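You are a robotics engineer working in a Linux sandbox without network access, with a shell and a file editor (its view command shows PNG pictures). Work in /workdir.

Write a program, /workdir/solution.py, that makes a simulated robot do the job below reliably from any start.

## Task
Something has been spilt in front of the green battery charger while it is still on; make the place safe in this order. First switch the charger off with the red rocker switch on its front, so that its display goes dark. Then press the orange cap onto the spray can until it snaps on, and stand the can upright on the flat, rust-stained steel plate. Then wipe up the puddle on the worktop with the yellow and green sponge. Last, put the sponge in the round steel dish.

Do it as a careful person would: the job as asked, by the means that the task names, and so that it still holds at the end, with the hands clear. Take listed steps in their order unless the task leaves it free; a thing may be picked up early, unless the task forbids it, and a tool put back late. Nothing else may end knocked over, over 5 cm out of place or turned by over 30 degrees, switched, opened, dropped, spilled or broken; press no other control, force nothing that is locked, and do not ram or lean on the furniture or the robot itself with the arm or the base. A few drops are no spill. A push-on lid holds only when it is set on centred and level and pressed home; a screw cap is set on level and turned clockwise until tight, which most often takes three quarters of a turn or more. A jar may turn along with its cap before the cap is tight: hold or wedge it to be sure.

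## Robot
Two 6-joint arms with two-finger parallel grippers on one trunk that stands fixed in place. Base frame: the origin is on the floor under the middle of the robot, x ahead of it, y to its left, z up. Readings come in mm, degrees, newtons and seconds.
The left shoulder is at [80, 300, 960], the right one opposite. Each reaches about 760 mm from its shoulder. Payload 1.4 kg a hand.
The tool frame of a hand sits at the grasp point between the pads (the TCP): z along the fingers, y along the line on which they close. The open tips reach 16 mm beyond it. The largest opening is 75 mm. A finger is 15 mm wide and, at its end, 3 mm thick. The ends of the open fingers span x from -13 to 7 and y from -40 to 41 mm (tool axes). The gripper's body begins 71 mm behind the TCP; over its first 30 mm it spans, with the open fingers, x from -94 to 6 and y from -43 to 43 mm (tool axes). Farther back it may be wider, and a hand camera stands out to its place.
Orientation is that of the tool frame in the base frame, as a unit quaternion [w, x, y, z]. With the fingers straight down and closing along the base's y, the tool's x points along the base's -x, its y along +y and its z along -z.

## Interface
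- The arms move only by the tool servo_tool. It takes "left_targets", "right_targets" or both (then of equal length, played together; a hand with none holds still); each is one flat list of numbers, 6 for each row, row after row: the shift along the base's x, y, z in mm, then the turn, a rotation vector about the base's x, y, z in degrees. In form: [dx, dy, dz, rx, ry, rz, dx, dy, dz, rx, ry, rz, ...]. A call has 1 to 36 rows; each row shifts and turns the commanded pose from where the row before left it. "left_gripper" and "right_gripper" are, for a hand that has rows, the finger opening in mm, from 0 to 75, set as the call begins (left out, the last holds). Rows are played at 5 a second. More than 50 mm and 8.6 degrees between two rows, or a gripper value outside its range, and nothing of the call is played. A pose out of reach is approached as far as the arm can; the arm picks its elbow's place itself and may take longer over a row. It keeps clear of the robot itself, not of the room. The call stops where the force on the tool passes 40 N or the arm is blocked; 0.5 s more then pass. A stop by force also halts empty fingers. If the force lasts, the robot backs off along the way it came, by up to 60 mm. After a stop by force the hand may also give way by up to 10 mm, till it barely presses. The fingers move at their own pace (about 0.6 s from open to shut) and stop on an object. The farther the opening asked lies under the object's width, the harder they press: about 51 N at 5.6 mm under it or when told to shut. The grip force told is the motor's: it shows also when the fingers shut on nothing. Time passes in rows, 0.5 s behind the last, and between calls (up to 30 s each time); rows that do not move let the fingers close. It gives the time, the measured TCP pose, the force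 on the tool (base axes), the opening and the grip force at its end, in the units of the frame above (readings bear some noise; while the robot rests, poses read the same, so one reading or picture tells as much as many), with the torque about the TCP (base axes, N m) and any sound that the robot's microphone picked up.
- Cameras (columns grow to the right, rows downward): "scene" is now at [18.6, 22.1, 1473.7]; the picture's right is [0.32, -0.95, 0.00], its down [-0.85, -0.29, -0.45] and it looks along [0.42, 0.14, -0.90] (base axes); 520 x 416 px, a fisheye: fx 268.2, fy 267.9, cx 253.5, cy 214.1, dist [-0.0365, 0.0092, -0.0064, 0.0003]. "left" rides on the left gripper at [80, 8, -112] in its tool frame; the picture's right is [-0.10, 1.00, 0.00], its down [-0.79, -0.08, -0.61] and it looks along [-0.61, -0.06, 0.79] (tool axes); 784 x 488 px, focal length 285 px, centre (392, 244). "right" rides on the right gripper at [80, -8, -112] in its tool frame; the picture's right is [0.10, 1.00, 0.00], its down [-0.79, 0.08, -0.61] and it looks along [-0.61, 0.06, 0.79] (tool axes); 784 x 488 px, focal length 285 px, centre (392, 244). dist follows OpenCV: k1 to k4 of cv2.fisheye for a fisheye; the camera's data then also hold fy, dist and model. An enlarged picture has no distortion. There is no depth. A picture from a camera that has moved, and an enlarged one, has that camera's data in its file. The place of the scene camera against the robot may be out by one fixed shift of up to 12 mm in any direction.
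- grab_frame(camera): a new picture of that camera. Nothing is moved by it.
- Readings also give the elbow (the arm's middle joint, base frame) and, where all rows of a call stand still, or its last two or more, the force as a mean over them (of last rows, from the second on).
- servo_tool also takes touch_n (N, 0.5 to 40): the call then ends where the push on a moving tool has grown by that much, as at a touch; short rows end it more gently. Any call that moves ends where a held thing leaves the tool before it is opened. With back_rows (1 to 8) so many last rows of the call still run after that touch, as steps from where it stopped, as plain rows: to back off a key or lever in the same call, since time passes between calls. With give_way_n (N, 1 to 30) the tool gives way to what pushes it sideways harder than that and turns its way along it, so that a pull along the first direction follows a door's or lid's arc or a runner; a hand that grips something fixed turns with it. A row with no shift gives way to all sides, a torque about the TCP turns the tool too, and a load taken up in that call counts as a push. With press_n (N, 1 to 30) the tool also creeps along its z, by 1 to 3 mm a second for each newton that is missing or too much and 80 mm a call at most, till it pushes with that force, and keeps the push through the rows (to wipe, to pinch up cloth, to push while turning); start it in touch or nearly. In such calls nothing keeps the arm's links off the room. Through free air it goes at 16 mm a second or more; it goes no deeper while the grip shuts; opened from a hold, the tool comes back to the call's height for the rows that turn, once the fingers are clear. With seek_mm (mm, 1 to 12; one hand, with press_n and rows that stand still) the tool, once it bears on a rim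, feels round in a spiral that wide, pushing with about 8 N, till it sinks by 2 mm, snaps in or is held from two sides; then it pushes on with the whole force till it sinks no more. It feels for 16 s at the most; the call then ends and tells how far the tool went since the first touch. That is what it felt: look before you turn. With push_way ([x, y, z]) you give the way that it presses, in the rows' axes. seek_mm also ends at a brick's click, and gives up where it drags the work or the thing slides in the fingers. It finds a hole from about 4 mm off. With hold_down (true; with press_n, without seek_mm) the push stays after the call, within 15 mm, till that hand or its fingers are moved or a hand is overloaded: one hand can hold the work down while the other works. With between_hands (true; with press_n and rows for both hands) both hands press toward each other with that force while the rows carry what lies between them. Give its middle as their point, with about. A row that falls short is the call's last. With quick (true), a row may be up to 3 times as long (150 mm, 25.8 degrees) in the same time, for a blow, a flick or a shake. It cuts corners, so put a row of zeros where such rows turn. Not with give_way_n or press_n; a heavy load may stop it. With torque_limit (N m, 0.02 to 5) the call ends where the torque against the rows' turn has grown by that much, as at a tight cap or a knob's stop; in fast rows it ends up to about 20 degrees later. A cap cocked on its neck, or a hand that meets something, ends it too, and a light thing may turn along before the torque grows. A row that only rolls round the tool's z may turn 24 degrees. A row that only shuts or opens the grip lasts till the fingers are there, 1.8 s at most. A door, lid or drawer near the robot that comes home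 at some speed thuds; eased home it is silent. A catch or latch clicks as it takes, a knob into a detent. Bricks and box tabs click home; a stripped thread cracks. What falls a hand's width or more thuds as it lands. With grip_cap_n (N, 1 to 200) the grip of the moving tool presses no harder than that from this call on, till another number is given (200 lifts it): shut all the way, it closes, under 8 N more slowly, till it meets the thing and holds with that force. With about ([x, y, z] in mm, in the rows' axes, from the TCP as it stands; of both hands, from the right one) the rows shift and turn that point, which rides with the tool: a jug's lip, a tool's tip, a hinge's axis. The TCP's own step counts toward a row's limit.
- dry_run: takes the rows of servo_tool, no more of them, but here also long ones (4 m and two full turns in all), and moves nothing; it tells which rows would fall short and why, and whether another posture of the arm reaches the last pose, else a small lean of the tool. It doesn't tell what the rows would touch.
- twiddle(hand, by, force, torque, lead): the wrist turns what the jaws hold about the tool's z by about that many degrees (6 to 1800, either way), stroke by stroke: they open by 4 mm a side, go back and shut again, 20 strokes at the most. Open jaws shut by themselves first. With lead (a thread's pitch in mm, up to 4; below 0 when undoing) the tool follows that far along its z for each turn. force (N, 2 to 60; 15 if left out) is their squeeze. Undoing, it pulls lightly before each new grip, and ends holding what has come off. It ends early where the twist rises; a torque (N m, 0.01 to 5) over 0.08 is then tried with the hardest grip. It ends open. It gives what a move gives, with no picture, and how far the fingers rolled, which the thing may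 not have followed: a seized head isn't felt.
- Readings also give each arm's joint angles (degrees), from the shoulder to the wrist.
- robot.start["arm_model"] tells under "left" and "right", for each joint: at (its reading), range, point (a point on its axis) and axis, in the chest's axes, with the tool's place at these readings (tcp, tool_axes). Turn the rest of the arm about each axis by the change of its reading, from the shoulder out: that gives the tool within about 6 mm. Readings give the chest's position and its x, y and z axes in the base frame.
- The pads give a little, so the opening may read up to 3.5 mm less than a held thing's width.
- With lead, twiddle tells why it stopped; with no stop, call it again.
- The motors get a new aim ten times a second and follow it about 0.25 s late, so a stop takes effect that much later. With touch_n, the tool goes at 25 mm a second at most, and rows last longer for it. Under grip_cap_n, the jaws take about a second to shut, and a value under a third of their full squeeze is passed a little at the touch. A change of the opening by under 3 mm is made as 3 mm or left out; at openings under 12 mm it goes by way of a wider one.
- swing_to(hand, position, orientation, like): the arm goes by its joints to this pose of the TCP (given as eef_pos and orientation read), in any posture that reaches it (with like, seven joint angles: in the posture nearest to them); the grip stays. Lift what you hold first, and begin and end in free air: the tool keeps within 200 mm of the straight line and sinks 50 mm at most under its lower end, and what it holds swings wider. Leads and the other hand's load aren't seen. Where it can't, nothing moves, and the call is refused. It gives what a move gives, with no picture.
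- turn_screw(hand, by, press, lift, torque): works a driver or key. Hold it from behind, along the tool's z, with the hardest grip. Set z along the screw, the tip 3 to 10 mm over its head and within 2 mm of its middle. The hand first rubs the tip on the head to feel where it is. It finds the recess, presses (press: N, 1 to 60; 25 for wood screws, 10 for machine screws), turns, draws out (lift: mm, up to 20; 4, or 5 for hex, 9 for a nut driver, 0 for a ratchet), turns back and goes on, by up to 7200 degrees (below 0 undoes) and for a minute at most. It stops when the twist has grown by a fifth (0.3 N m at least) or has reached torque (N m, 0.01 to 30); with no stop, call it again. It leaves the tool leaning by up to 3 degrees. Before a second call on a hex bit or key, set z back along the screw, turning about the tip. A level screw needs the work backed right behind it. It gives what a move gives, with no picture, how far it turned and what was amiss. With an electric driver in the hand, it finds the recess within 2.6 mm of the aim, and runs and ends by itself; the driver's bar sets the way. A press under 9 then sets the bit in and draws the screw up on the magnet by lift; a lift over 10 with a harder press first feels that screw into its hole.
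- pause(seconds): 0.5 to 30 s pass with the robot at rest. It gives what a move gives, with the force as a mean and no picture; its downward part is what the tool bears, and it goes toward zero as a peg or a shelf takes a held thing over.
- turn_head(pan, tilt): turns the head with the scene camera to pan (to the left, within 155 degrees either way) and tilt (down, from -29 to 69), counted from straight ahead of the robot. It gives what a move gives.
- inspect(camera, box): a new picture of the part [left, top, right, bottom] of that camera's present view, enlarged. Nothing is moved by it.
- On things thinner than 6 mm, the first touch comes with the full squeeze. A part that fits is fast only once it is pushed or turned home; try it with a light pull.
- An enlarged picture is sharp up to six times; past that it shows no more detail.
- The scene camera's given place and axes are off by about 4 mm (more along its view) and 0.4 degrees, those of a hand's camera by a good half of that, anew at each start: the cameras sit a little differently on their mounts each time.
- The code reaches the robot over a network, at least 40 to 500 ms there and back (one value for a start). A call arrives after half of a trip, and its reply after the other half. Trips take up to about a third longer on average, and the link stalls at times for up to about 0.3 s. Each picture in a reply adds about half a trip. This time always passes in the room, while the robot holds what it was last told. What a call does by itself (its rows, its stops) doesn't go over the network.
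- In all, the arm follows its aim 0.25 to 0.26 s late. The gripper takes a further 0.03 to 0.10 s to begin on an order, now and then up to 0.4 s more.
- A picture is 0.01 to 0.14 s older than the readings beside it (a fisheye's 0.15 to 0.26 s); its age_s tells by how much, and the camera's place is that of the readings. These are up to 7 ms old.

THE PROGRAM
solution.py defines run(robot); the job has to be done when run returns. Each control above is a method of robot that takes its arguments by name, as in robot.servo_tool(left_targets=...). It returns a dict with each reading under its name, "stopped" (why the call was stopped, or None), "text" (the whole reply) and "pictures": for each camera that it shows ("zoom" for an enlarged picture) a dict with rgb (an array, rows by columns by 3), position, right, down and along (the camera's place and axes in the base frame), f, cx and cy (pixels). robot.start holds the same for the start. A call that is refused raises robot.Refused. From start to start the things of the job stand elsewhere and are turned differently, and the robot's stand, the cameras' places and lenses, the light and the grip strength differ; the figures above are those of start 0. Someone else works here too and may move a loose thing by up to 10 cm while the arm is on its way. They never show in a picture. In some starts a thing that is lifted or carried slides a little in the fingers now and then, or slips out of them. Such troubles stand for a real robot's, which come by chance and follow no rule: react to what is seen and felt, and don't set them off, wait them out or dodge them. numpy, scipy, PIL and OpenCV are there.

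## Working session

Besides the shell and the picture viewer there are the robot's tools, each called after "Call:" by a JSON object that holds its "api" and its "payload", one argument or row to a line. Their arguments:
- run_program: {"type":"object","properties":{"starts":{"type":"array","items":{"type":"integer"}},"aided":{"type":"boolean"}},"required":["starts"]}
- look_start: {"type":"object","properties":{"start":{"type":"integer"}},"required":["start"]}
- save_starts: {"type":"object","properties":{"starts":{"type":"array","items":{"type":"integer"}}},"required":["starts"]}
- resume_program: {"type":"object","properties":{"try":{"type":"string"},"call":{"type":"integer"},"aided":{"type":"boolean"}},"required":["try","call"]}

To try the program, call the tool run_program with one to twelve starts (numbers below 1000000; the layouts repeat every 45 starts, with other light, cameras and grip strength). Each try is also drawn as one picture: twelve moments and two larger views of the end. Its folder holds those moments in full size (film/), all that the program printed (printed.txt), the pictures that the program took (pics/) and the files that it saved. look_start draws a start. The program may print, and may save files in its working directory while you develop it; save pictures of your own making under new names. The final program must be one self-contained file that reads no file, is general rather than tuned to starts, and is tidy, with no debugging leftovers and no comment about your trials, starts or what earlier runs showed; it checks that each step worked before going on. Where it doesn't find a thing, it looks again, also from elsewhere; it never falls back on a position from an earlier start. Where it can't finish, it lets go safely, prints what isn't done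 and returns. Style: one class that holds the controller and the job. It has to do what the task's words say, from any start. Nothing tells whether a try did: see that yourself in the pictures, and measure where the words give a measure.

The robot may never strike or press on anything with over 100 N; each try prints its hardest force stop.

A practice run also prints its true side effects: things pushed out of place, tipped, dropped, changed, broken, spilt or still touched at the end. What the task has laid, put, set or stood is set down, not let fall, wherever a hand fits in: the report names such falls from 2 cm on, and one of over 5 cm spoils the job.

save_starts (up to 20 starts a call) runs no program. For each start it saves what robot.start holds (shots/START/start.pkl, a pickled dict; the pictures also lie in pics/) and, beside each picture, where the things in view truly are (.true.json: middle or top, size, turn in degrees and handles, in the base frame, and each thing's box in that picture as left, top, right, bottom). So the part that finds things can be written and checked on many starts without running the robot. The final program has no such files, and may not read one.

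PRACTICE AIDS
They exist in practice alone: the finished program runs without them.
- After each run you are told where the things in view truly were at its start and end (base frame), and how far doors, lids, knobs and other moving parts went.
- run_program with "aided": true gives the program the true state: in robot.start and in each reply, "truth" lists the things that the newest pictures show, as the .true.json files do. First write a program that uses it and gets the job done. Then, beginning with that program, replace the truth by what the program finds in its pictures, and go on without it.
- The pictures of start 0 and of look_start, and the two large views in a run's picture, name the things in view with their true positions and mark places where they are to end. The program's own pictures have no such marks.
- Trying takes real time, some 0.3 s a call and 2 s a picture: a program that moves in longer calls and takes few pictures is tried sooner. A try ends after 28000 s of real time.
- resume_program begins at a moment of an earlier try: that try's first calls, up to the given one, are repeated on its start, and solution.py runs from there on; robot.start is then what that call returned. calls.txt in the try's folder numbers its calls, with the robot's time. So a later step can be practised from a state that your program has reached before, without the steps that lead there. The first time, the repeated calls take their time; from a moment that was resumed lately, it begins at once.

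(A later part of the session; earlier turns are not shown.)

```bash
cd /workdir; cat dev/p2_vis.py dev/p3_shapes.py
```

```text
# ---------------------------------------------------------------- pictures

def project(pic, points):
    """Pixels of base frame points, in a plain or a fisheye picture."""
    seen = (np.asarray(points, float) - pic["position"]) @ np.array([pic["right"], pic["down"], pic["along"]]).T
    scale = 1 / np.maximum(seen[..., 2], 1.0)
    if pic.get("model") == "fisheye":
        across = np.maximum(np.hypot(seen[..., 0], seen[..., 1]), 1e-9)
        angle = np.arctan2(across, seen[..., 2])
        scale = angle * np.polyval([*pic["dist"][::-1], 1.0], angle ** 2) / across
    return seen[..., :2] * scale[..., None] * [pic["f"], pic.get("fy", pic["f"])] + [pic["cx"] - 0.5, pic["cy"] - 0.5]


def rays(pic, pixels):
    flat = (np.asarray(pixels, float) - [pic["cx"] - 0.5, pic["cy"] - 0.5]) / pic["f"]
    return unit(flat @ np.array([pic["right"], pic["down"]]) + pic["along"])


def at_height(pic, pixels, height):
    """Where the rays of these pixels meet a level plane."""
    way = rays(pic, pixels)
    return pic["position"] + way * ((height - pic["position"][2]) / way[..., 2:])


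def carried(pic, rotation, shift):
    """The same picture, with its camera's pose told in another frame."""
    return dict(pic, position=rotation @ pic["position"] + shift,
                **{way: rotation @ pic[way] for way in ("right", "down", "along")})


def sample(image, pixels):
    """Image values at fractional pixels; zero outside the picture."""
    flat = np.float32(pixels).reshape(-1, 2)
    padded = np.vstack([flat, np.zeros((-len(flat) % 512, 2), np.float32)]).reshape(-1, 512, 2)
    values = cv2.remap(image, padded, None, cv2.INTER_LINEAR).reshape(-1, *image.shape[2:])
    return values[:len(flat)].reshape(*np.shape(pixels)[:-1], *image.shape[2:])


def in_picture(pic, pixels, margin=0.0):
    size = np.array(pic["rgb"].shape[1::-1])
    return np.all((pixels >= margin) & (pixels <= size - 1 - margin), -1)


def develop(pic):
    """Adds a white-balanced image and soft masks of the job's colours to a picture."""
    image = cv2.GaussianBlur(np.float32(pic["rgb"]) / 255, (0, 0), 0.9)
    top, bottom = image.max(2), image.min(2)
    pale = (top - bottom < 0.2 * top) & (top > 0.35) & (top < 0.97)
    if pale.mean() > 0.03:
        white = np.median(image[pale], 0)
        image = image * np.float32(white.mean() / white)
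    hue, saturation, value = cv2.split(cv2.cvtColor(image, cv2.COLOR_RGB2HSV))
    masks = {}
    for name, (middle, spread, least) in COLOURS.items():
        masks[name] = np.float32(np.clip((spread - np.abs(wrap(hue - middle))) / (0.3 * spread), 0, 1)
                                 * np.clip((saturation - least) / min(least, 0.12), 0, 1) * np.clip((value - 0.06) / 0.06, 0, 1))
    masks["sponge"] = np.minimum(masks["green"] + masks["yellow"], 1)
    masks["plate"] = np.minimum(masks["steel"] + masks["rust"], 1) * np.clip((value - 0.15) / 0.1, 0, 1)
    return dict(pic, image=image, value=value, saturation=saturation, **masks)


def blobs(mask, least):
    """Pixel lists of the patches of a soft mask, the largest first."""
    count, labels, stats, _ = cv2.connectedComponentsWithStats(np.uint8(mask > 0.5))
    order = sorted(range(1, count), key=lambda k: -stats[k, cv2.CC_STAT_AREA])
    return [np.argwhere(labels == k)[:, ::-1] for k in order if stats[k, cv2.CC_STAT_AREA] >= least]


def edge_points(pic, line, colour, middle, spacing=1.5):
    """Evenly spaced points on a 3D polyline, with picture normals that point away from a middle."""
    along = np.r_[0, np.cumsum(np.linalg.norm(np.diff(project(pic, line), axis=0), axis=1))]
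    step = spacing * pic["f"] / np.linalg.norm(line[0] - pic["position"])
    marks = np.arange(step / 2, max(along[-1], step), step)
    points, ahead = (np.stack([np.interp(marks + d, along, line[:, k]) for k in range(3)], 1) for d in (0, 0.01))
    pixels = project(pic, points)
    normals = unit(project(pic, ahead) - pixels) @ [[0, 1], [-1, 0]]
    normals *= np.sign(np.sum(normals * (pixels - project(pic, middle))))
    return points, normals, colour


def hull_edge(pic, points, colour):
    corners = cv2.convexHull(np.float32(project(pic, points)), returnPoints=False)[:, 0]
    return edge_points(pic, points[np.r_[corners, corners[0]]], colour, points.mean(0))


def cap_outline(pic, place, axes):
    return [hull_edge(pic, place + CAP_SHAPE @ axes.T, "orange")]


def rocker_outline(pic, place, axes):
    return [hull_edge(pic, place + ROCKER_SHAPE @ axes.T, "red")]


def charger_outline(pic, place, axes):
    return [hull_edge(pic, place + CHARGER_SHAPE @ axes.T, "teal")]


def plate_outline(pic, place, axes):
    return [hull_edge(pic, place + PLATE_SHAPE @ axes.T, "plate")]


def sponge_outline(pic, place, axes):
    return [hull_edge(pic, place + SPONGE_SHAPE @ axes.T, "sponge"),
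            hull_edge(pic, place + SPONGE_SHAPE[SPONGE_SHAPE[:, 2] >= SPONGE_SEAM] @ axes.T, "green")]


def can_outline(pic, place, axes, capped=False):
    """The upper edge of the label's orange band, the can's flanks and the label's lower edge."""
    eye = (pic["position"] - place) @ axes
    facing, half = heading(eye), np.degrees(np.arccos(CAN_RADIUS / max(np.hypot(eye[0], eye[1]), 40)))

    def edge(angles, heights, colour, inner):
        line = np.array([CAN_RADIUS * level(facing + a) + h * UP for a, h in np.broadcast(angles, heights)])
        return edge_points(pic, place + line @ axes.T, colour, place + axes @ (CAN_RADIUS * level(facing) + inner * UP))

    front = np.linspace(-0.8, 0.8, 25) * half
    parts = [edge(front, BAND_TOP, "orange", 60), edge(front, LABEL_FOOT, None, 60)]
    for side in (-half, half):
        parts.append(edge(side, [BAND_TOP - 3, BAND_TOP - 12], "orange", BAND_TOP - 6))
        parts.append(edge(side, [BAND_TOP - 13, LABEL_FOOT + 2], None, 60))
        if capped:
            parts.append(edge(side, [CAP_SEAT + 2, CAP_SEAT + 38], "orange", CAP_SEAT + 20))
    return parts


def capped_can_outline(pic, place, axes):
    return can_outline(pic, place, axes, True)


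def best_shift(pic, parts, shifts, gap):
    """The shift that best puts each edge on a contrast, with its colour, if it has one, inside it only."""
    score, window = np.zeros(len(shifts)), (int(gap) | 1,) * 2
    for points, normals, colour in parts:
        layer = cv2.blur(pic[colour or "value"], window)
        pixels, step = project(pic, points[::2] + shifts[:, None]), gap * normals[::2]
        if colour:
            gain = sample(layer, pixels - step) - sample(layer, pixels + step)
        else:
            gain = 0.3 * np.minimum(np.abs(sample(layer, pixels - step / 2) - sample(layer, pixels + step / 2)) / 0.15, 1)
        score += np.sum(gain * in_picture(pic, pixels, gap), 1)
    return shifts[np.argmax(score)]


def find_edges(pic, points, normals, colour, reach):
    """How far along each normal the picture's edge lies, in pixels, and how sure that is."""
    offsets = np.arange(-np.ceil(reach) - 4, np.ceil(reach) + 5)
    pixels = project(pic, points)[:, None] + offsets[:, None] * normals[:, None]
    strip = sample(pic["image"], pixels)
    change = strip[:, 2:] - strip[:, :-2]
    if colour in ("orange", "red"):
        change = 1.5 * change - 1.25 * change.mean(2, keepdims=True)
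    contrast = np.linalg.norm(change, axis=2) / (0.25 + strip[:, 1:-1].max(2))
    before, peak, after = contrast[:, 2:-4], contrast[:, 3:-3], contrast[:, 4:-2]
    score = np.minimum(peak / 0.08, 1 + peak) * ((peak >= before) & (peak > after) & (peak > 0.025))
    if colour:
        mask = sample(pic[colour], pixels)
        score = score * np.clip(mask[:, :-8] - mask[:, 8:], 0, 1)
    score = score * np.exp(-0.5 * (offsets[4:-4] / reach) ** 2) * in_picture(pic, pixels[:, 4:-4], 4)
    best = np.arange(len(points)), np.argmax(score, 1)
    fine = 0.5 * (before[best] - after[best]) / np.minimum(before[best] - 2 * peak[best] + after[best], -1e-6)
    return offsets[4:-4][best[1]] + np.clip(fine, -1, 1), np.minimum(score[best], 1)


def fit(pic, outline, place, axes, shifts, slack):
    """Fits a thing's outline to a picture, beginning with the best of some shifts.

    slack tells how free each of its three shifts (mm) and turns (degrees) is. Gives its
    place, its axes and the share of its coloured edges that the picture bears out.
    """
    pixel = pic["f"] / np.linalg.norm(place - pic["position"])
    place = place + best_shift(pic, outline(pic, place, axes), shifts, 2.5 * pixel)
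    prior, moved, share = np.diag(1 / np.square(np.asarray(slack, float))), np.zeros(6), 0.0
    for millimetres in (5, 5, 4, 3, 2, 1.5, 1, 1):
        reach = max(millimetres * pixel, 2.5)
        parts = outline(pic, place, axes)
        points, normals = (np.vstack([part[k] for part in parts]) for k in (0, 1))
        misses, sure = (np.hstack(column) for column in zip(*(find_edges(pic, *part, reach) for part in parts)))
        pixels = project(pic, points)
        nudges = [*np.eye(3), *(np.radians(np.cross(axis, points - place)) for axis in np.eye(3))]
        slopes = np.stack([np.sum((project(pic, points + 0.1 * n) - pixels) * normals, 1) / 0.1 for n in nudges], 1)
        step = np.zeros(6)
        for _ in range(4):
            weights = sure / (1 + ((misses - slopes @ step) / (0.35 * reach)) ** 2) ** 2 / (0.6 * pixel) ** 2
            step = np.linalg.solve(slopes.T @ (weights[:, None] * slopes) + prior,
                                   slopes.T @ (weights * misses) - prior @ moved)
        place, axes, moved = place + step[:3], turn(step[3:]) @ axes, moved + step
        coloured = np.hstack([np.full(len(part[0]), part[2] is not None) for part in parts])
        share = np.mean(((np.abs(misses - slopes @ step) < max(1.0 * pixel, 1.5)) & (sure > 0.15))[coloured])
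    return place, axes, float(share)


CAP_SHAPE = np.vstack([ring(CAP_RADIUS, 0, 72)] + [
    ring(CAP_RADIUS - 4.6 + 4.6 * np.cos(a), CAP_HEIGHT - 4.6 + 4.6 * np.sin(a), 72) for a in np.radians([0, 30, 60, 90])])
ROCKER_SHAPE = np.vstack([rounded_rectangle(34, 22, 2, depth)[:, ::-1] for depth in (0, 6.3)]) @ turn([0, 12, 0]).T
CHARGER_SHAPE = np.vstack([rounded_rectangle(CHARGER_SIZE[0] - 2 * inset, CHARGER_SIZE[1] - 2 * inset, 7 - inset, height)
                           for inset, height in ((2, 6), (0, 10), (0, CHARGER_SIZE[2] - 5), (4, CHARGER_SIZE[2]))])
PLATE_SHAPE = np.vstack([rounded_rectangle(*PLATE_SIZE[:2], 1, height) for height in (0, PLATE_SIZE[2])])
SPONGE_SHAPE = np.vstack([rounded_rectangle(SPONGE_SIZE[0] - 2 * inset, SPONGE_SIZE[1] - 2 * inset, 8.3 - inset, height)
                          for inset, height in ((1.8, 0), (0, 1.8), (0, SPONGE_SEAM), (0, 30.4), (1.8, 32.2))])
```

```bash
cd /workdir; cat dev/p4_arm.py dev/p5_find.py
```

```text
# ---------------------------------------------------------------- reach and clearance

def arm_foot(hand):
    return np.array([60.0, 300.0 * SIDE[hand], 960.0])


def arm_posture(hand, places, axes):
    """Wrist, wrist pitch joint and elbow for tool poses, and the room left to the joints' limits."""
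    foot = arm_foot(hand)
    wrist = places + axes @ [-44.0, 0.0, -166.4]
    out = unit((wrist - foot) * [1, 1, 0])
    across, fingers = np.cross(UP, out), axes[..., 2]
    sideways = np.sum(fingers * across, -1, keepdims=True)
    link = unit(fingers - sideways * across)
    pitch_joint, shoulder = wrist - 74 * link, foot + 20 * out
    ahead, above = np.sum((pitch_joint - shoulder) * out, -1), pitch_joint[..., 2] - foot[2]
    span = np.hypot(ahead, above)
    upper = np.arctan2(ahead, above) - np.arccos(np.clip((264 ** 2 + span ** 2 - 252.2 ** 2) / (528 * span), -1, 1))
    elbow = shoulder + 264 * (out * np.sin(upper)[..., None] + UP * np.cos(upper)[..., None])
    forearm = pitch_joint - elbow
    bend = wrap(np.degrees(np.arctan2(np.sum(link * out, -1), link[..., 2])
                           - np.arctan2(np.sum(forearm * out, -1), forearm[..., 2])) - 13.76)
    roll = np.degrees(np.arccos(np.clip(np.sum(np.cross(across, link) * axes[..., 0], -1), -1, 1)))
    room = np.min([516 - span, span - 150, 2 * (88 - np.abs(bend)), 2 * (118 - roll),
                   2 * (80 - np.degrees(np.arcsin(np.abs(sideways[..., 0]).clip(0, 1))))], 0)
    return wrist, pitch_joint, elbow, room


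def arm_joints(hand, place, axes):
    """A point on each joint's axis and the axes, from the wrist to the shoulder."""
    wrist, pitch_joint, elbow, _ = arm_posture(hand, place, axes)
    out = unit((wrist - arm_foot(hand)) * [1, 1, 0])
    across = np.cross(UP, out)
    return (np.array([wrist, wrist, pitch_joint, elbow, arm_foot(hand) + 20 * out, arm_foot(hand)]),
            np.array([axes[:, 2], np.cross(across, unit(wrist - pitch_joint)), across, across, across, UP]))


def joint_turns(hand, old, new):
    """About how many degrees each joint turns between two near poses."""
    pivots, lines = arm_joints(hand, *old)
    rates = np.c_[np.radians(np.cross(lines, old[0] - pivots)), lines]
    return np.linalg.lstsq(rates.T, step_between(old, new), rcond=1e-3)[0]


def aim_for(hand, place, axes, force, senses):
    """The pose to command so that the soft joints, turning in these senses, hold a pose while it exerts a force."""
    pivots, lines = arm_joints(hand, place, axes)
    torques = np.sum(np.cross(place - pivots, force) * lines, 1) / 1000
    for pivot, line, lead in zip(pivots, lines, np.degrees(torques / JOINT_STIFFNESS) + senses * JOINT_LAG):
        place, axes = pivot + turn(lead * line) @ (place - pivot), turn(lead * line) @ axes
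    return place, axes


def hand_spheres(hand, opening):
    """Rows of x, y, z and radius, in tool axes, that cover the fingers, the body and the camera."""
    spheres = []
    for z, back, thick in ((13, -3, 3), (0, -13, 4), (-15, -21, 8), (-30, -33, 13), (-45, -52, 18), (-60, -88, 22)):
        for x in np.linspace(back + thick / 2, 6 - thick / 2, 2 + int(-back / 25)):
            spheres += [(x, side * (opening + thick) / 2, z, thick / 2) for side in (-1, 1)]
    spheres += [(x, y, z, 10) for x in (-84, -57, -31, -4) for y in (-34, -11, 11, 34) for z in (-80, -95)]
    spheres += [(-44, 0, -125, 36), (-44, 0, -166, 46), (83, 8 * SIDE[hand], -116, 16)]
    spheres += [(x, 5 * SIDE[hand], -122, 7) for x in (0, 15, 30, 45, 60)]
    return np.array(spheres, float)


def solid(middle, height, radius=0.0, size=(0.0, 0.0), yaw=0.0):
    """An upright obstacle on the worktop: a rectangle widened all round by a radius."""
    return np.array([middle[0], middle[1], 0.0]), turn([0, 0, yaw]), np.array(size) / 2, radius, WORKTOP + height


def distance_to(obstacle, points):
    middle, axes, half, radius, top = obstacle
    outside = np.abs(((points - middle) @ axes)[..., :2]) - half
    flat = np.linalg.norm(np.maximum(outside, 0), axis=-1) + np.minimum(outside.max(-1), 0) - radius
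    above = points[..., 2] - top
    return np.hypot(np.maximum(flat, 0), np.maximum(above, 0)) + np.minimum(np.maximum(flat, above), 0)


def in_sight(eye, points, obstacles, margin):
    """Which points no obstacle hides from an eye."""
    free, ways = np.ones(points.shape[:-1], bool), unit(eye - points)
    for obstacle in obstacles:
        near = free & (distance_to(obstacle, points) < 300)
        for length in range(0, 280, 10):
            free[near] = distance_to(obstacle, points[near] + length * ways[near]) > margin
            near &= free
    return free


def clearance(hand, places, axes, spheres, obstacles):
    """For each tool pose, the least gap of the hand and the forearm to the obstacles."""
    wrist, pitch_joint, elbow, _ = arm_posture(hand, places, axes)
    links = [pitch_joint + share * (elbow - pitch_joint) for share in (0, 0.2, 0.4, 0.6)] + [(wrist + pitch_joint) / 2]
    points = np.concatenate([places[:, None] + spheres[:, :3] @ axes.swapaxes(1, 2), np.stack(links, 1)], 1)
    radii = np.r_[spheres[:, 3], np.full(len(links), 42.0)]
    return np.min([np.min(distance_to(obstacle, points) - radii, 1) for obstacle in obstacles], 0)


def between(start, goal, count):
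    """Poses on the straight way from one pose to another, the first left out."""
    share = np.arange(1, count + 1)[:, None] / count
    return start[0] + share * (goal[0] - start[0]), turn(share * turn_between(start[1], goal[1])) @ start[1]


def solids_of(name, place, yaw):
    """The obstacles that stand for a thing."""
    shapes = {"charger": [(CHARGER_SIZE[2] + 3, 0, CHARGER_SIZE[:2]), (174, 8, (0, 120))],
              "can": [(140, 33), (CAN_HEIGHT, 18)], "cap": [(CAP_HEIGHT, 33)],
              "capped can": [(CAP_SEAT + CAP_HEIGHT, 33)],
              "plate": [(PLATE_SIZE[2], 0, PLATE_SIZE[:2])], "sponge": [(SPONGE_SIZE[2], 0, SPONGE_SIZE[:2])],
              "dish": [(DISH_HEIGHT, DISH_RADIUS + 1)]}
    return [solid(place, *shape, yaw=yaw) for shape in shapes.get(name, [])]


def parking(hand):
    return np.array([240.0, 520 * SIDE[hand], 1110.0]), tool_axes(50 * SIDE[hand], 55)

# ---------------------------------------------------------------- finding things from above

def pixels_for(pic, area):
    """How many pixels an area in square mm covers at the worktop's distance."""
    return area * (pic["f"] / 850) ** 2


def in_work_area(points):
    return (points[..., 0] > 330) & (points[..., 0] < 900) & (np.abs(points[..., 1]) < 620)


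def standing(pic, colour, area, height):
    """For each patch of a colour in the work area, its points put at a height over the worktop."""
    patches = [at_height(pic, blob, WORKTOP + height) - height * UP for blob in blobs(pic[colour], pixels_for(pic, area))]
    return [patch for patch in patches if in_work_area(patch.mean(0))][:6]


def fit_standing(pic, outline, place, yaw=0.0, span=20, turns=0.01):
    steps = np.arange(-span, span + 1, 2.5)
    found, axes, share = fit(pic, outline, place, turn([0, 0, yaw]), grid(steps, steps, [0]), (20, 20, 3, 0.01, 0.01, turns))
    return at_height(pic, project(pic, found), place[2]), axes, share * (abs(found[2] - place[2]) < 35)


def coverage(pic, colour, points):
    return float(np.mean(sample(pic[colour], project(pic, points))))


def best_of(fits, least):
    """The best borne out of some fits that lie in the work area, if it is good enough."""
    return max((found for found in fits if found[2] >= least and in_work_area(found[0])),
               key=lambda found: found[2], default=None)


def spot_cap(pic, height=0.0):
    fits = [fit_standing(pic, cap_outline, patch.mean(0) + height * UP)
            for patch in standing(pic, "orange", 1200, height + CAP_HEIGHT / 2)]
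    whole = [found for found in fits if coverage(pic, "orange", found[0] + CAP_SHAPE * [0.7, 0.7, 1]) > 0.8]
    return best_of([(place - height * UP, axes, share) for place, axes, share in whole], 0.65)


def spot_capped_can(pic):
    return spot_cap(pic, CAP_SEAT)


def spot_can(pic):
    fits = []
    for patch in standing(pic, "orange", 120, BAND_TOP - 8):
        back = unit((patch.mean(0) - pic["position"]) * [1, 1, 0])
        found = fit_standing(pic, can_outline, patch.mean(0) + 20 * back, span=30)
        front = found[0] - CAN_RADIUS * back
        dome, belly = (np.linspace(*ends, 12)[:, None] * UP + front for ends in ((134, 150), (30, 85)))
        if coverage(pic, "orange", dome) < 0.3 and coverage(pic, "orange", belly) < 0.5:
            fits.append(found)
    return best_of(fits, 0.5)


def spot_charger(pic):
    fits = [fit_standing(pic, charger_outline, np.median(patch, 0), span=40, turns=15)
            for patch in standing(pic, "teal", 5000, CHARGER_SIZE[2])]
    return best_of(fits, 0.25)


def spot_plate(pic):
    fits = [fit_standing(pic, plate_outline, patch.mean(0), yaw, turns=10)
            for patch in standing(pic, "rust", 700, PLATE_SIZE[2])[:3] for yaw in range(-90, 90, 15)]
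    return best_of(fits, 0.4)


def spot_sponge(pic):
    fits = []
    for patch in standing(pic, "green", 1500, SPONGE_SIZE[2]):
        middle, size, angle = cv2.minAreaRect(np.float32(patch[:, :2]))
        fits.append(fit_standing(pic, sponge_outline, np.array([*middle, WORKTOP]), angle + 90 * (size[1] > size[0]), turns=15))
    return best_of(fits, 0.55)


def from_above(pic, layer, height, cell):
    """A layer of the picture as a map of a level plane, and the map's points."""
    ahead, aside = np.arange(330, 900, cell), np.arange(-640, 640, cell)
    points = grid(ahead, aside, [WORKTOP + height]).reshape(len(ahead), len(aside), 3)
    pixels = project(pic, points)
    return sample(pic[layer], pixels), points, in_picture(pic, pixels, 3)


def spot_dish(pic):
    """The dish is the one place with an edge all round a circle of its rim's size and grey metal inside."""
    value, points, seen = from_above(pic, "value", DISH_HEIGHT, 1.5)
    shade = np.log(value + 0.05)
    slope = [cv2.Sobel(shade, cv2.CV_32F, *way) / 8 for way in ((0, 1), (1, 0))]
    strength = np.hypot(*slope) + 1e-6
    weight = np.minimum(strength / 0.04, 1) * cv2.erode(np.uint8(seen), np.ones((5, 5))) / strength ** 2
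    x, y = np.mgrid[-55:56, -55:56] * 1.5
    rim = np.exp(-0.5 * ((np.hypot(x, y) - DISH_RADIUS) / 1.5) ** 2) / np.maximum(x * x + y * y, 1)
    rim /= np.sum(rim * (x * x + y * y))
    votes = sum(cv2.filter2D(np.float32(weight * a), -1, np.float32(rim * b), borderType=cv2.BORDER_CONSTANT) for a, b in (
        (slope[0] ** 2 - slope[1] ** 2, x * x - y * y), (2 * slope[0] * slope[1], 2 * x * y)))
    best = np.unravel_index(np.argmax(votes), votes.shape)
    inside = points[best] + ring(30, 0)
    if coverage(pic, "saturation", inside) > 0.3 and coverage(pic, "sponge", inside) < 0.2:
        return None
    return best_of([(points[best] - DISH_HEIGHT * UP, np.eye(3), float(votes[best]))], 0.55)


def spot_edge(pic):
    """How far ahead the worktop begins: where the wooden front gives way to the pale top."""
    wood, points, seen = from_above(pic, "wood", 0, 2.0)
    wood = cv2.blur(wood, (1, 9))
    drop = (wood[:-10] - wood[10:]) * seen[:-10] * seen[10:] * (points[:-10, :, 0] < 600)
    drop = drop.sum(1) / max(seen.sum(1).max(), 1)
    return float(points[np.argmax(drop) + 5, 0, 0]) if drop.max() > 0.3 else None


def wet_points(pic, obstacles):
    """Points of the worktop that are bluer and darker than the dry top round them."""
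    image, points, free = from_above(pic, "image", 0, 1.5)
    free[free] = in_sight(pic["position"], points[free], obstacles, 8)
    red, green, blue = np.log(cv2.blur(image, (3, 3)) + 0.02).transpose(2, 0, 1)
    free &= np.abs(green - np.median(green[free])) < 0.6
    tint = (green + blue) / 2 - red
    wet = np.float32(free & (tint - np.median(tint[free]) > 0.07) & (green - red - np.median((green - red)[free]) > 0.04))
    return [points[blob[:, 1], blob[:, 0]] for blob in blobs(cv2.morphologyEx(wet, cv2.MORPH_OPEN, np.ones((2, 2))), 8)]
```

```bash
cd /workdir; cat dev/p6_job.py
```

```text
# ---------------------------------------------------------------- the controller and the job

OUTLINES = {"cap": cap_outline, "can": can_outline, "capped can": capped_can_outline, "rocker": rocker_outline,
            "plate": plate_outline, "sponge": sponge_outline}
SPOTTERS = {"charger": spot_charger, "can": spot_can, "cap": spot_cap, "capped can": spot_capped_can,
            "plate": spot_plate, "sponge": spot_sponge, "dish": spot_dish}
# The height of each thing's middle, and the radius of a ball that holds it.
BALLS = {"cap": (23, 42), "can": (85, 95), "capped can": (85, 95), "rocker": (0, 25), "charger": (66, 150),
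         "plate": (6, 95), "sponge": (16, 60), "dish": (21, 80)}


class Job:
    """Makes the place safe. All poses are kept in the frame in which the scene camera sees the things."""

    def __init__(self, robot):
        self.robot, self.now = robot, robot.start
        self.things, self.edge = {}, None
        self.head_view, self.mounts = None, {}
        self.heard, self.held = "", None
        self.aim = {hand: self.reading(hand) for hand in SIDE}
        self.force = {hand: np.zeros(3) for hand in SIDE}
        self.senses = {hand: np.zeros(6) for hand in SIDE}
        self.shift = {hand: np.zeros(3) for hand in SIDE}
        self.skew = {hand: np.eye(3) for hand in SIDE}

    # ------------------------------------------------------------ moving

    def reading(self, hand):
        """The tool's pose as the motors tell it."""
        w, x, y, z = self.now[hand + "_orientation"]
        return np.array(self.now[hand + "_eef_pos"], float), Rotation.from_quat([x, y, z, w]).as_matrix()

    def pose(self, hand):
        """The tool's pose, corrected by what its camera has seen."""
        place, axes = self.reading(hand)
        return place + self.shift[hand], self.skew[hand] @ axes

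    def opening(self, hand):
        return self.now[hand + "_opening"]

    def servo(self, hand, rows, **options):
        """Plays rows of shifts and turns, and keeps track of the commanded pose."""
        self.now = self.robot.servo_tool(**{hand + "_targets": np.ravel(rows).tolist()}, **options)
        self.heard += str(self.now.get("heard", ""))
        for row in rows:
            self.aim[hand] = self.aim[hand][0] + row[:3], turn(row[3:]) @ self.aim[hand][1]
        if self.now["stopped"]:
            self.aim[hand], self.force[hand], self.senses[hand] = self.reading(hand), np.zeros(3), np.zeros(6)
            if np.any(rows):
                raise RuntimeError(f"the {hand} arm was stopped ({self.now['stopped']})")

    def grip(self, hand, opening, squeeze=200):
        self.servo(hand, np.zeros((5, 6)), grip_cap_n=squeeze, **{hand + "_gripper": opening})

    def follow(self, hand, path):
        """Leads the tool through poses, a row for each, exerting the force that goes with each."""
        old = self.reading(hand)
        aims = [aim_for(hand, *old, self.force[hand], self.senses[hand])]
        for place, axes, force in path:
            new = place - self.shift[hand], self.skew[hand].T @ axes
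            turns = joint_turns(hand, old, new)
            self.senses[hand] = np.where(np.abs(turns) > 0.12, np.sign(turns), self.senses[hand])
            aims.append(aim_for(hand, *new, force, self.senses[hand]))
            old = new
        if np.linalg.norm(self.aim[hand][0] - aims[0][0]) > 15:
            self.aim[hand] = aims[0]
        elif np.linalg.norm(path[-1][0] - self.pose(hand)[0]) > 28:
            aims[0] = self.aim[hand]
        rows = []
        for old, new in zip(aims, aims[1:]):
            row = step_between(old, new)
            count = int(max(np.linalg.norm(row[:3]) / 45, np.linalg.norm(row[3:]) / 8)) + 1
            rows += [row / count] * count
        self.force[hand] = np.array(path[-1][2], float)
        for first in range(0, len(rows), 36):
            self.servo(hand, rows[first:first + 36])

    def move(self, hand, place, axes=None, step=30.0):
        """Goes straight to a pose, by so many mm a row."""
        here = self.pose(hand)
        goal = place, here[1] if axes is None else axes
        way = step_between(here, goal)
        count = int(max(np.linalg.norm(way[:3]), 4.2 * np.linalg.norm(way[3:])) / step) + 1
        self.follow(hand, [(*pose, self.force[hand]) for pose in zip(*between(here, goal, count))])

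    def settle(self, hand, place, axes, within=1.5, step=15.0):
        """Goes straight to a pose and takes up what the joints' friction leaves over."""
        for _ in range(6):
            miss = step_between(self.pose(hand), (place, axes))
            if np.linalg.norm(miss[:3]) < within and np.linalg.norm(miss[3:]) < 0.6 * within:
                return
            self.move(hand, place, axes, step)
        if np.linalg.norm(place - self.pose(hand)[0]) > within + 6:
            raise RuntimeError(f"the {hand} hand does not get to its place")

    def press(self, hand, way, depth, force):
        """Goes a few mm along a direction, builds up a force there without losing the pose, and eases off."""
        place, axes = self.pose(hand)
        path = [(place + d * way, axes, self.force[hand]) for d in np.linspace(0, depth, int(depth / 4) + 2)[1:]]
        shares = np.r_[np.arange(1, 13) / 12, 1, 1, 1, np.arange(8)[::-1] / 8]
        starts = np.where(np.arange(len(shares)) < 12, 1 - shares, 0)[:, None] * self.force[hand]
        self.heard = ""
        self.follow(hand, path + [(place + depth * way, axes, f) for f in starts + shares[:, None] * force * way])

    def obstacles(self, *left_out):
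        found = {"worktop": [solid([self.edge + 500, 0], 0, size=(1000, 3000))]}
        for name, (place, axes) in self.things.items():
            found[name] = solids_of(name, place, heading(axes[:, 0]))
        return [obstacle for name in found if name not in left_out for obstacle in found[name]]

    def room(self, hand, places, axes):
        return arm_posture(hand, places - self.shift[hand], axes)[3]

    def travel(self, hand, place, axes, load=None, step=30.0):
        """Goes to a pose by the way that keeps the hand, and the spheres of its load, best clear of everything."""
        start, obstacles = self.pose(hand), self.obstacles()
        spheres = hand_spheres(hand, self.opening(hand))
        if load is not None:
            spheres = np.vstack([spheres, load])
        ways = [[start, (place, axes)]]
        for rise, back in grid([0, 30, 60, 100, 150, 200], [0, 50, 110] if load is None else [0]):
            top = max(start[0][2], place[2], min(start[0][2], place[2]) + rise)
            ways.append([start] + [(np.r_[p[:2], top] - back * unit(a[:, 2] * [1, 1, 0]), a)
                                   for p, a in (start, (place, axes))] + [(place, axes)])

        def cost(way):
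            total = 0.0
            for first, second in zip(way, way[1:]):
                length = np.linalg.norm(second[0] - first[0]) + 2 * np.linalg.norm(turn_between(first[1], second[1]))
                places, frames = between(first, second, int(length / 15) + 1)
                tight = np.maximum(30 - clearance(hand, places, frames, spheres, obstacles), 0)
                short = np.maximum(5 - self.room(hand, places, frames), 0)
                total += length * (1 + np.mean((tight / 10) ** 4 + short ** 2))
            return total

        for stop in min(ways, key=cost)[1:]:
            here = self.pose(hand)
            if np.linalg.norm(stop[0] - here[0]) > 8 or np.linalg.norm(turn_between(here[1], stop[1])) > 3:
                self.move(hand, *stop, step)

    def unfold(self):
        """Brings both hands up from in front of the bench and out of the scene camera's view."""
        for hand, side in SIDE.items():
            self.move(hand, np.array([250, 300 * side, 1000]), tool_axes(0, 10))
            self.move(hand, *parking(hand))

    def park(self, hand):
        self.travel(hand, *parking(hand))

    # ------------------------------------------------------------ seeing

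    def turn_head(self, pan, tilt):
        self.now = self.robot.turn_head(pan=pan, tilt=tilt)
        self.head_view = self.robot.grab_frame(camera="scene")["pictures"]["scene"]

    def mount(self, hand):
        """A hand camera's whole view, in tool axes."""
        if hand not in self.mounts:
            place, axes = self.reading(hand)
            pic = self.robot.grab_frame(camera=hand)["pictures"][hand]
            self.mounts[hand] = carried(pic, axes.T, -axes.T @ place)
        return self.mounts[hand]

    def look(self, camera, middle, radius):
        """An enlarged picture of the ball round a point."""
        if camera == "scene":
            view = self.head_view
        else:
            place, axes = self.pose(camera)
            view = carried(self.mount(camera), axes, place)
        way = unit(middle - view["position"])
        across = unit(np.cross(view["down"], way))
        rim = project(view, middle + ring(radius, 0) @ np.array([across, np.cross(way, across), way]))
        size = np.array(view["rgb"].shape[1::-1])
        low = np.clip(rim.min(0), 0, size - 40)
        box = [int(v) for v in (*low, *np.clip(rim.max(0), low + 40, size))]
        pic = self.robot.inspect(camera=camera, box=box)["pictures"]["zoom"]
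        if camera != "scene":
            pic = carried(pic, self.skew[camera], place - self.skew[camera] @ self.reading(camera)[0])
        return develop(pic)

    def survey(self, *names):
        """Finds everything on the worktop anew; looks on, also from elsewhere, for the things named."""
        found = {}
        for pan, tilt in ((0, 45), (20, 35), (-20, 35)):
            self.turn_head(pan, tilt)
            for aside in (0, 340, -340):
                pic = self.look("scene", np.array([620, aside, WORKTOP + 40]), 260)
                self.edge = self.edge or spot_edge(pic)
                for name, spot in SPOTTERS.items():
                    seen = spot(pic)
                    if seen and (name not in found or seen[2] > found[name][2]):
                        found[name] = seen
            if self.edge and all(name in found for name in names):
                break
        self.things = {name: seen[:2] for name, seen in found.items()}
        for name in names:
            if name not in found:
                raise RuntimeError(f"the {name} is not to be seen")
        if not self.edge:
            raise RuntimeError("the worktop's edge is not to be seen")

    def measure(self, pic, name, place, axes, span, least=0.55):
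        """The pose of a thing in a hand camera's picture, sought within span mm of a guess."""
        steps = np.arange(-span, span + 1, 2.0)
        way = unit(place + BALLS[name][0] * axes[:, 2] - pic["position"])
        across = unit(np.cross(pic["down"], way))
        shifts = grid(steps, steps, steps[::max(len(steps) // 4, 1)]) @ np.array([across, np.cross(way, across), way])
        place, axes, share = fit(pic, OUTLINES[name], place, axes, shifts, (20, 20, 20, 3, 3, 3))
        if share < least:
            raise RuntimeError(f"the {name} is not where it was")
        return place, axes

    def register(self, hand, name, seen, upright=True):
        """Corrects the hand's pose so that a thing which its camera has seen is where it is known to stand."""
        tool = self.pose(hand)[0]
        fix = swing(seen[1][:, 2], UP) if upright else np.eye(3)
        self.skew[hand] = fix @ self.skew[hand]
        self.shift[hand] = self.shift[hand] + self.things[name][0] - tool - fix @ (seen[0] - tool)
        self.things[name] = self.things[name][0], fix @ seen[1] if name == "sponge" else self.things[name][1]

    def sight(self, hand, name, span):
        place, axes = self.things[name]
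        pic = self.look(hand, place + BALLS[name][0] * UP, BALLS[name][1] + span)
        self.register(hand, name, self.measure(pic, name, place, axes, span), name != "rocker")

    # ------------------------------------------------------------ holding

    def take_up(self, hand, name, least_width):
        """Notes that a thing is now in the shut fingers."""
        if self.opening(hand) < least_width:
            raise RuntimeError(f"the fingers did not shut on the {name}")
        self.note_held(hand, self.things.pop(name))

    def note_held(self, hand, pose):
        place, axes = self.pose(hand)
        self.held = axes.T @ (pose[0] - place), axes.T @ pose[1]

    def held_pose(self, hand):
        place, axes = self.pose(hand)
        return place + axes @ self.held[0], axes @ self.held[1]

    def check_held(self, hand, name, pic=None):
        """Measures how the held thing now lies in the fingers."""
        if self.opening(hand) < 15:
            raise RuntimeError(f"the {name} has slipped out of the fingers")
        place, axes = self.held_pose(hand)
        pic = pic or self.look(hand, place + BALLS[name][0] * axes[:, 2], BALLS[name][1] + 14)
        self.note_held(hand, self.measure(pic, name, place, axes, 14, 0.4))

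    def place_held(self, hand, foot, within, yaw=0.0):
        """Brings the held thing upright to a place, turned by so many degrees."""
        (place, axes), held = self.pose(hand), self.held_pose(hand)
        fix = turn([0, 0, yaw]) @ swing(held[1][:, 2], UP)
        self.settle(hand, foot + fix @ (place - held[0]), fix @ axes, within, 12)

    # ------------------------------------------------------------ the charger

    def find_rocker(self):
        place, axes = self.things["charger"]
        place = place + axes @ ROCKER_PLACE
        steps = np.arange(-20, 21, 2.0)
        place, _, share = fit(self.look("scene", place, 70), rocker_outline, place, axes @ turn([0, 12, 0]),
                              grid([0], steps, steps) @ axes.T, (0.01, 20, 20, 0.01, 0.01, 0.01))
        if share < 0.4:
            raise RuntimeError("the rocker switch is not to be seen")
        self.things["rocker"] = place, axes @ turn([0, 12, 0])
        return place, axes

    def switch_off(self, hand="left"):
        """Presses the lower half of the rocker with the shut fingers."""
        rocker, front = self.find_rocker()
        inward, spot = front[:, 0], rocker + front @ [-2, 0, -9]
        choices = grid(np.arange(-20, 51, 5), np.arange(50, 86, 5), np.arange(-100, 101, 20))
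        axes = front @ np.array([tool_axes(*choice) for choice in choices])
        fingers = axes[..., 2]
        stations = [spot + 4 * inward - 16 * fingers, spot - 10 * inward - 30 * fingers, spot - 76 * fingers]
        spheres, obstacles = hand_spheres(hand, 0), self.obstacles("charger")
        gap = np.min([clearance(hand, places, axes, spheres, obstacles) for places in stations], 0)
        room = self.room(hand, stations[0], axes)
        score = np.minimum(np.minimum(gap, room), 30) - 0.02 * np.abs(choices[:, 2]) - 1000 * (fingers @ inward < 0.6)
        if score.max() < 3:
            raise RuntimeError("there is no free way to the rocker switch")
        axes = axes[np.argmax(score)]
        touching = spot - 16 * axes[:, 2]
        self.grip(hand, 0)
        self.travel(hand, touching - 120 * axes[:, 2], axes)
        self.sight(hand, "rocker", 36)
        self.settle(hand, touching - 60 * axes[:, 2], axes, 3)
        self.sight(hand, "rocker", 12)
        self.settle(hand, touching - 14 * inward, axes)
        self.press(hand, inward, 19, 10)
        self.move(hand, touching - 20 * inward, axes)
        self.move(hand, touching - 100 * axes[:, 2], axes)

    # ------------------------------------------------------------ the can

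    def radial(self, hand, place):
        return heading(place - self.shift[hand] - arm_foot(hand))

    def take_cap(self, hand):
        """Takes the cap from the side, leaning so that the hand can also bring it over the can."""
        cap, can = self.things["cap"][0], self.things["can"][0]
        choices = grid(np.arange(-40, 61, 5), np.arange(44, 70, 2))
        axes = np.array([tool_axes(*choice) for choice in choices])
        hold, ahead = cap + CAP_GRIP * UP, unit(axes[..., 2] * [1, 1, 0])
        spheres = hand_spheres(hand, 75)
        gap = np.min([clearance(hand, hold - back * ahead, axes, spheres, self.obstacles("cap", "worktop"))
                      for back in (0, 25, 50)], 0)
        ground = np.min([clearance(hand, hold - back * ahead, axes, spheres, self.obstacles(*self.things))
                         for back in (0, 50)], 0)
        over_can = np.array([tool_axes(self.radial(hand, can), lean) for lean in choices[:, 1]])
        room = np.minimum(self.room(hand, hold, axes), self.room(hand, can + (CAN_HEIGHT + 12 + CAP_GRIP) * UP, over_can))
        score = np.min([gap, 2 * ground, room], 0).clip(None, 25) - 0.01 * np.abs(choices[:, 0] - self.radial(hand, cap))
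        best = np.argmax(score)
        if score[best] < 2:
            raise RuntimeError("there is no free way to the cap")
        axes, ahead = axes[best], ahead[best]
        self.grip(hand, 75)
        self.travel(hand, hold - 90 * ahead + 35 * UP, axes)
        self.sight(hand, "cap", 36)
        self.settle(hand, hold - 48 * ahead + 6 * UP, axes, 2.5)
        self.sight(hand, "cap", 12)
        self.settle(hand, hold, axes, step=10)
        self.sight(hand, "cap", 8)
        self.settle(hand, hold, axes)
        self.grip(hand, 0)
        self.take_up(hand, "cap", 58)
        return over_can[best]

    def fit_cap(self, hand="left"):
        """Sets the cap on the can, centred and level, and presses it until it snaps."""
        axes = self.take_cap(hand)
        can, place = self.things["can"][0], self.pose(hand)[0]
        height = can[2] + CAN_HEIGHT + 20 + CAP_GRIP
        self.move(hand, place + 25 * UP, step=10)
        self.check_held(hand, "cap")
        self.move(hand, np.r_[place[:2], height], step=20)
        self.move(hand, np.r_[can[:2], height], axes, 20)
        for height, span in ((168, 30), (144, 10), (138, 6)):
            self.align_cap(hand, span)
            self.place_held(hand, can + height * UP, 1.2)
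        for force in (18, 23):
            self.press(hand, -UP, max(self.held_pose(hand)[0][2] - can[2] - CAP_SEAT - 2, 0), force)
            if "snap" in self.heard:
                break
        self.align_cap(hand, 6)
        self.grip(hand, 75)
        place, axes = self.pose(hand)
        self.move(hand, place - 90 * unit(axes[:, 2] * [1, 1, 0]), step=15)

    def align_cap(self, hand, span):
        """Measures the held cap and the can in one picture."""
        pic = self.look(hand, self.things["can"][0] + 125 * UP, 95 + span)
        self.check_held(hand, "cap", pic)
        self.register(hand, "can", self.measure(pic, "can", *self.things["can"], span))

    def stand_can(self, hand="left"):
        """Takes the capped can round its body and stands it on the middle of the plate."""
        can, plate = self.things["capped can"][0], self.things["plate"][0] + PLATE_SIZE[2] * UP
        choices = grid(np.arange(-30, 41, 5), np.arange(56, 71, 2))
        axes = np.array([tool_axes(*choice) for choice in choices])
        hold, ahead = can + CAN_GRIP * UP, unit(axes[..., 2] * [1, 1, 0])
        gap = np.min([clearance(hand, hold - back * ahead, axes, hand_spheres(hand, 75), self.obstacles("capped can"))
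                      for back in (0, 50)], 0)
        onward = np.array([tool_axes(self.radial(hand, plate), lean) for lean in choices[:, 1]])
        room = np.minimum(self.room(hand, hold + 50 * UP, axes), self.room(hand, plate + (CAN_GRIP + 50) * UP, onward))
        score = np.minimum(gap, room).clip(None, 25) - 0.02 * np.abs(choices - [self.radial(hand, can), 56]) @ [1, 5]
        best = np.argmax(score)
        if score[best] < 2:
            raise RuntimeError("there is no free way to the can")
        axes, ahead = axes[best], ahead[best]
        self.grip(hand, 75)
        self.travel(hand, hold - 100 * ahead, axes)
        self.sight(hand, "capped can", 36)
        self.settle(hand, hold - 52 * ahead, axes, 2.5)
        self.sight(hand, "capped can", 10)
        self.settle(hand, hold, axes, step=10)
        self.sight(hand, "capped can", 6)
        self.settle(hand, hold, axes)
        self.grip(hand, 0)
        self.take_up(hand, "capped can", 58)
        place = self.pose(hand)[0]
        self.follow(hand, [(place, axes, share * CAN_WEIGHT * UP) for share in (0.25, 0.5, 0.75, 1)])
        self.settle(hand, place + 26 * UP, axes, 4, 6)
        self.check_held(hand, "capped can")
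        self.place_held(hand, plate + 14 * UP, 4, turn_between(axes, onward[best])[2])
        self.check_held(hand, "capped can")
        self.place_held(hand, plate + 5 * UP, 3)
        self.press(hand, -UP, 5, 3)
        self.grip(hand, 75)
        place, axes = self.pose(hand)
        self.move(hand, place - 100 * unit(axes[:, 2] * [1, 1, 0]), step=12)

    # ------------------------------------------------------------ the sponge

    def sponge_grasps(self, hand, choices):
        """Tool poses across the sponge's width, for rows of yaw, lean, side tilt and offset, and their merit."""
        place, axes = self.things["sponge"]
        yaw, lean, tilt, offset = choices.T
        frames = (turn(np.outer(yaw + heading(axes[:, 0]), UP)) @ turn(np.outer(tilt, [1, 0, 0]))
                  @ turn(np.outer(-lean, [0, 1, 0])) @ tool_axes(0, 0))
        spheres, obstacles = hand_spheres(hand, 75), self.obstacles("sponge", "worktop")
        lowest = np.min((spheres[:, :3] @ frames.swapaxes(1, 2))[..., 2] - spheres[:, 3], 1)
        height = np.maximum(9 - lowest, SPONGE_GRIP)
        places = place + np.outer(offset, level(heading(axes[:, 0]))) + np.outer(height, UP)
        merit = np.min([clearance(hand, places, frames, spheres, obstacles), self.room(hand, places, frames),
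                        self.room(hand, places + 45 * UP, frames) + 8], 0).clip(None, 25)
        return places, frames, merit - 0.35 * abs(tilt) - 0.25 * abs(wrap(yaw, 180)) - 0.1 * abs(offset) - 2 * (height - SPONGE_GRIP)

    def working_grasp(self, hand):
        """The best grasp with which the sponge, kept flat, can also be brought into the dish."""
        choices = grid([-8, 0, 8, 172, 180, 188], np.arange(40, 57, 2), [0], [-14, 0, 14])
        places, frames, merit = self.sponge_grasps(hand, choices)
        sponge, dish = self.things["sponge"][0], self.things["dish"][0]
        onward = turn(np.outer(self.radial(hand, dish) - np.array([heading(f[:, 2]) for f in frames]), UP))
        over = dish + (onward @ (places - sponge)[..., None])[..., 0] + (DISH_HEIGHT + 12) * UP
        merit = np.minimum(merit, self.room(hand, over, onward @ frames))
        return choices[np.argmax(merit)], merit.max()

    def take_sponge(self, hand, choice):
        def grasp():
            return (part[0] for part in self.sponge_grasps(hand, choice[None])[:2])

        place, axes = grasp()
        self.grip(hand, 75)
        self.travel(hand, place - 45 * axes[:, 2] + 50 * UP, axes)
        self.sight(hand, "sponge", 36)
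        place, axes = grasp()
        self.settle(hand, place - 10 * axes[:, 2] + 26 * UP, axes, 2.5)
        self.sight(hand, "sponge", 10)
        self.settle(hand, *grasp(), 2, 8)
        self.grip(hand, 40)
        self.take_up(hand, "sponge", 20)
```

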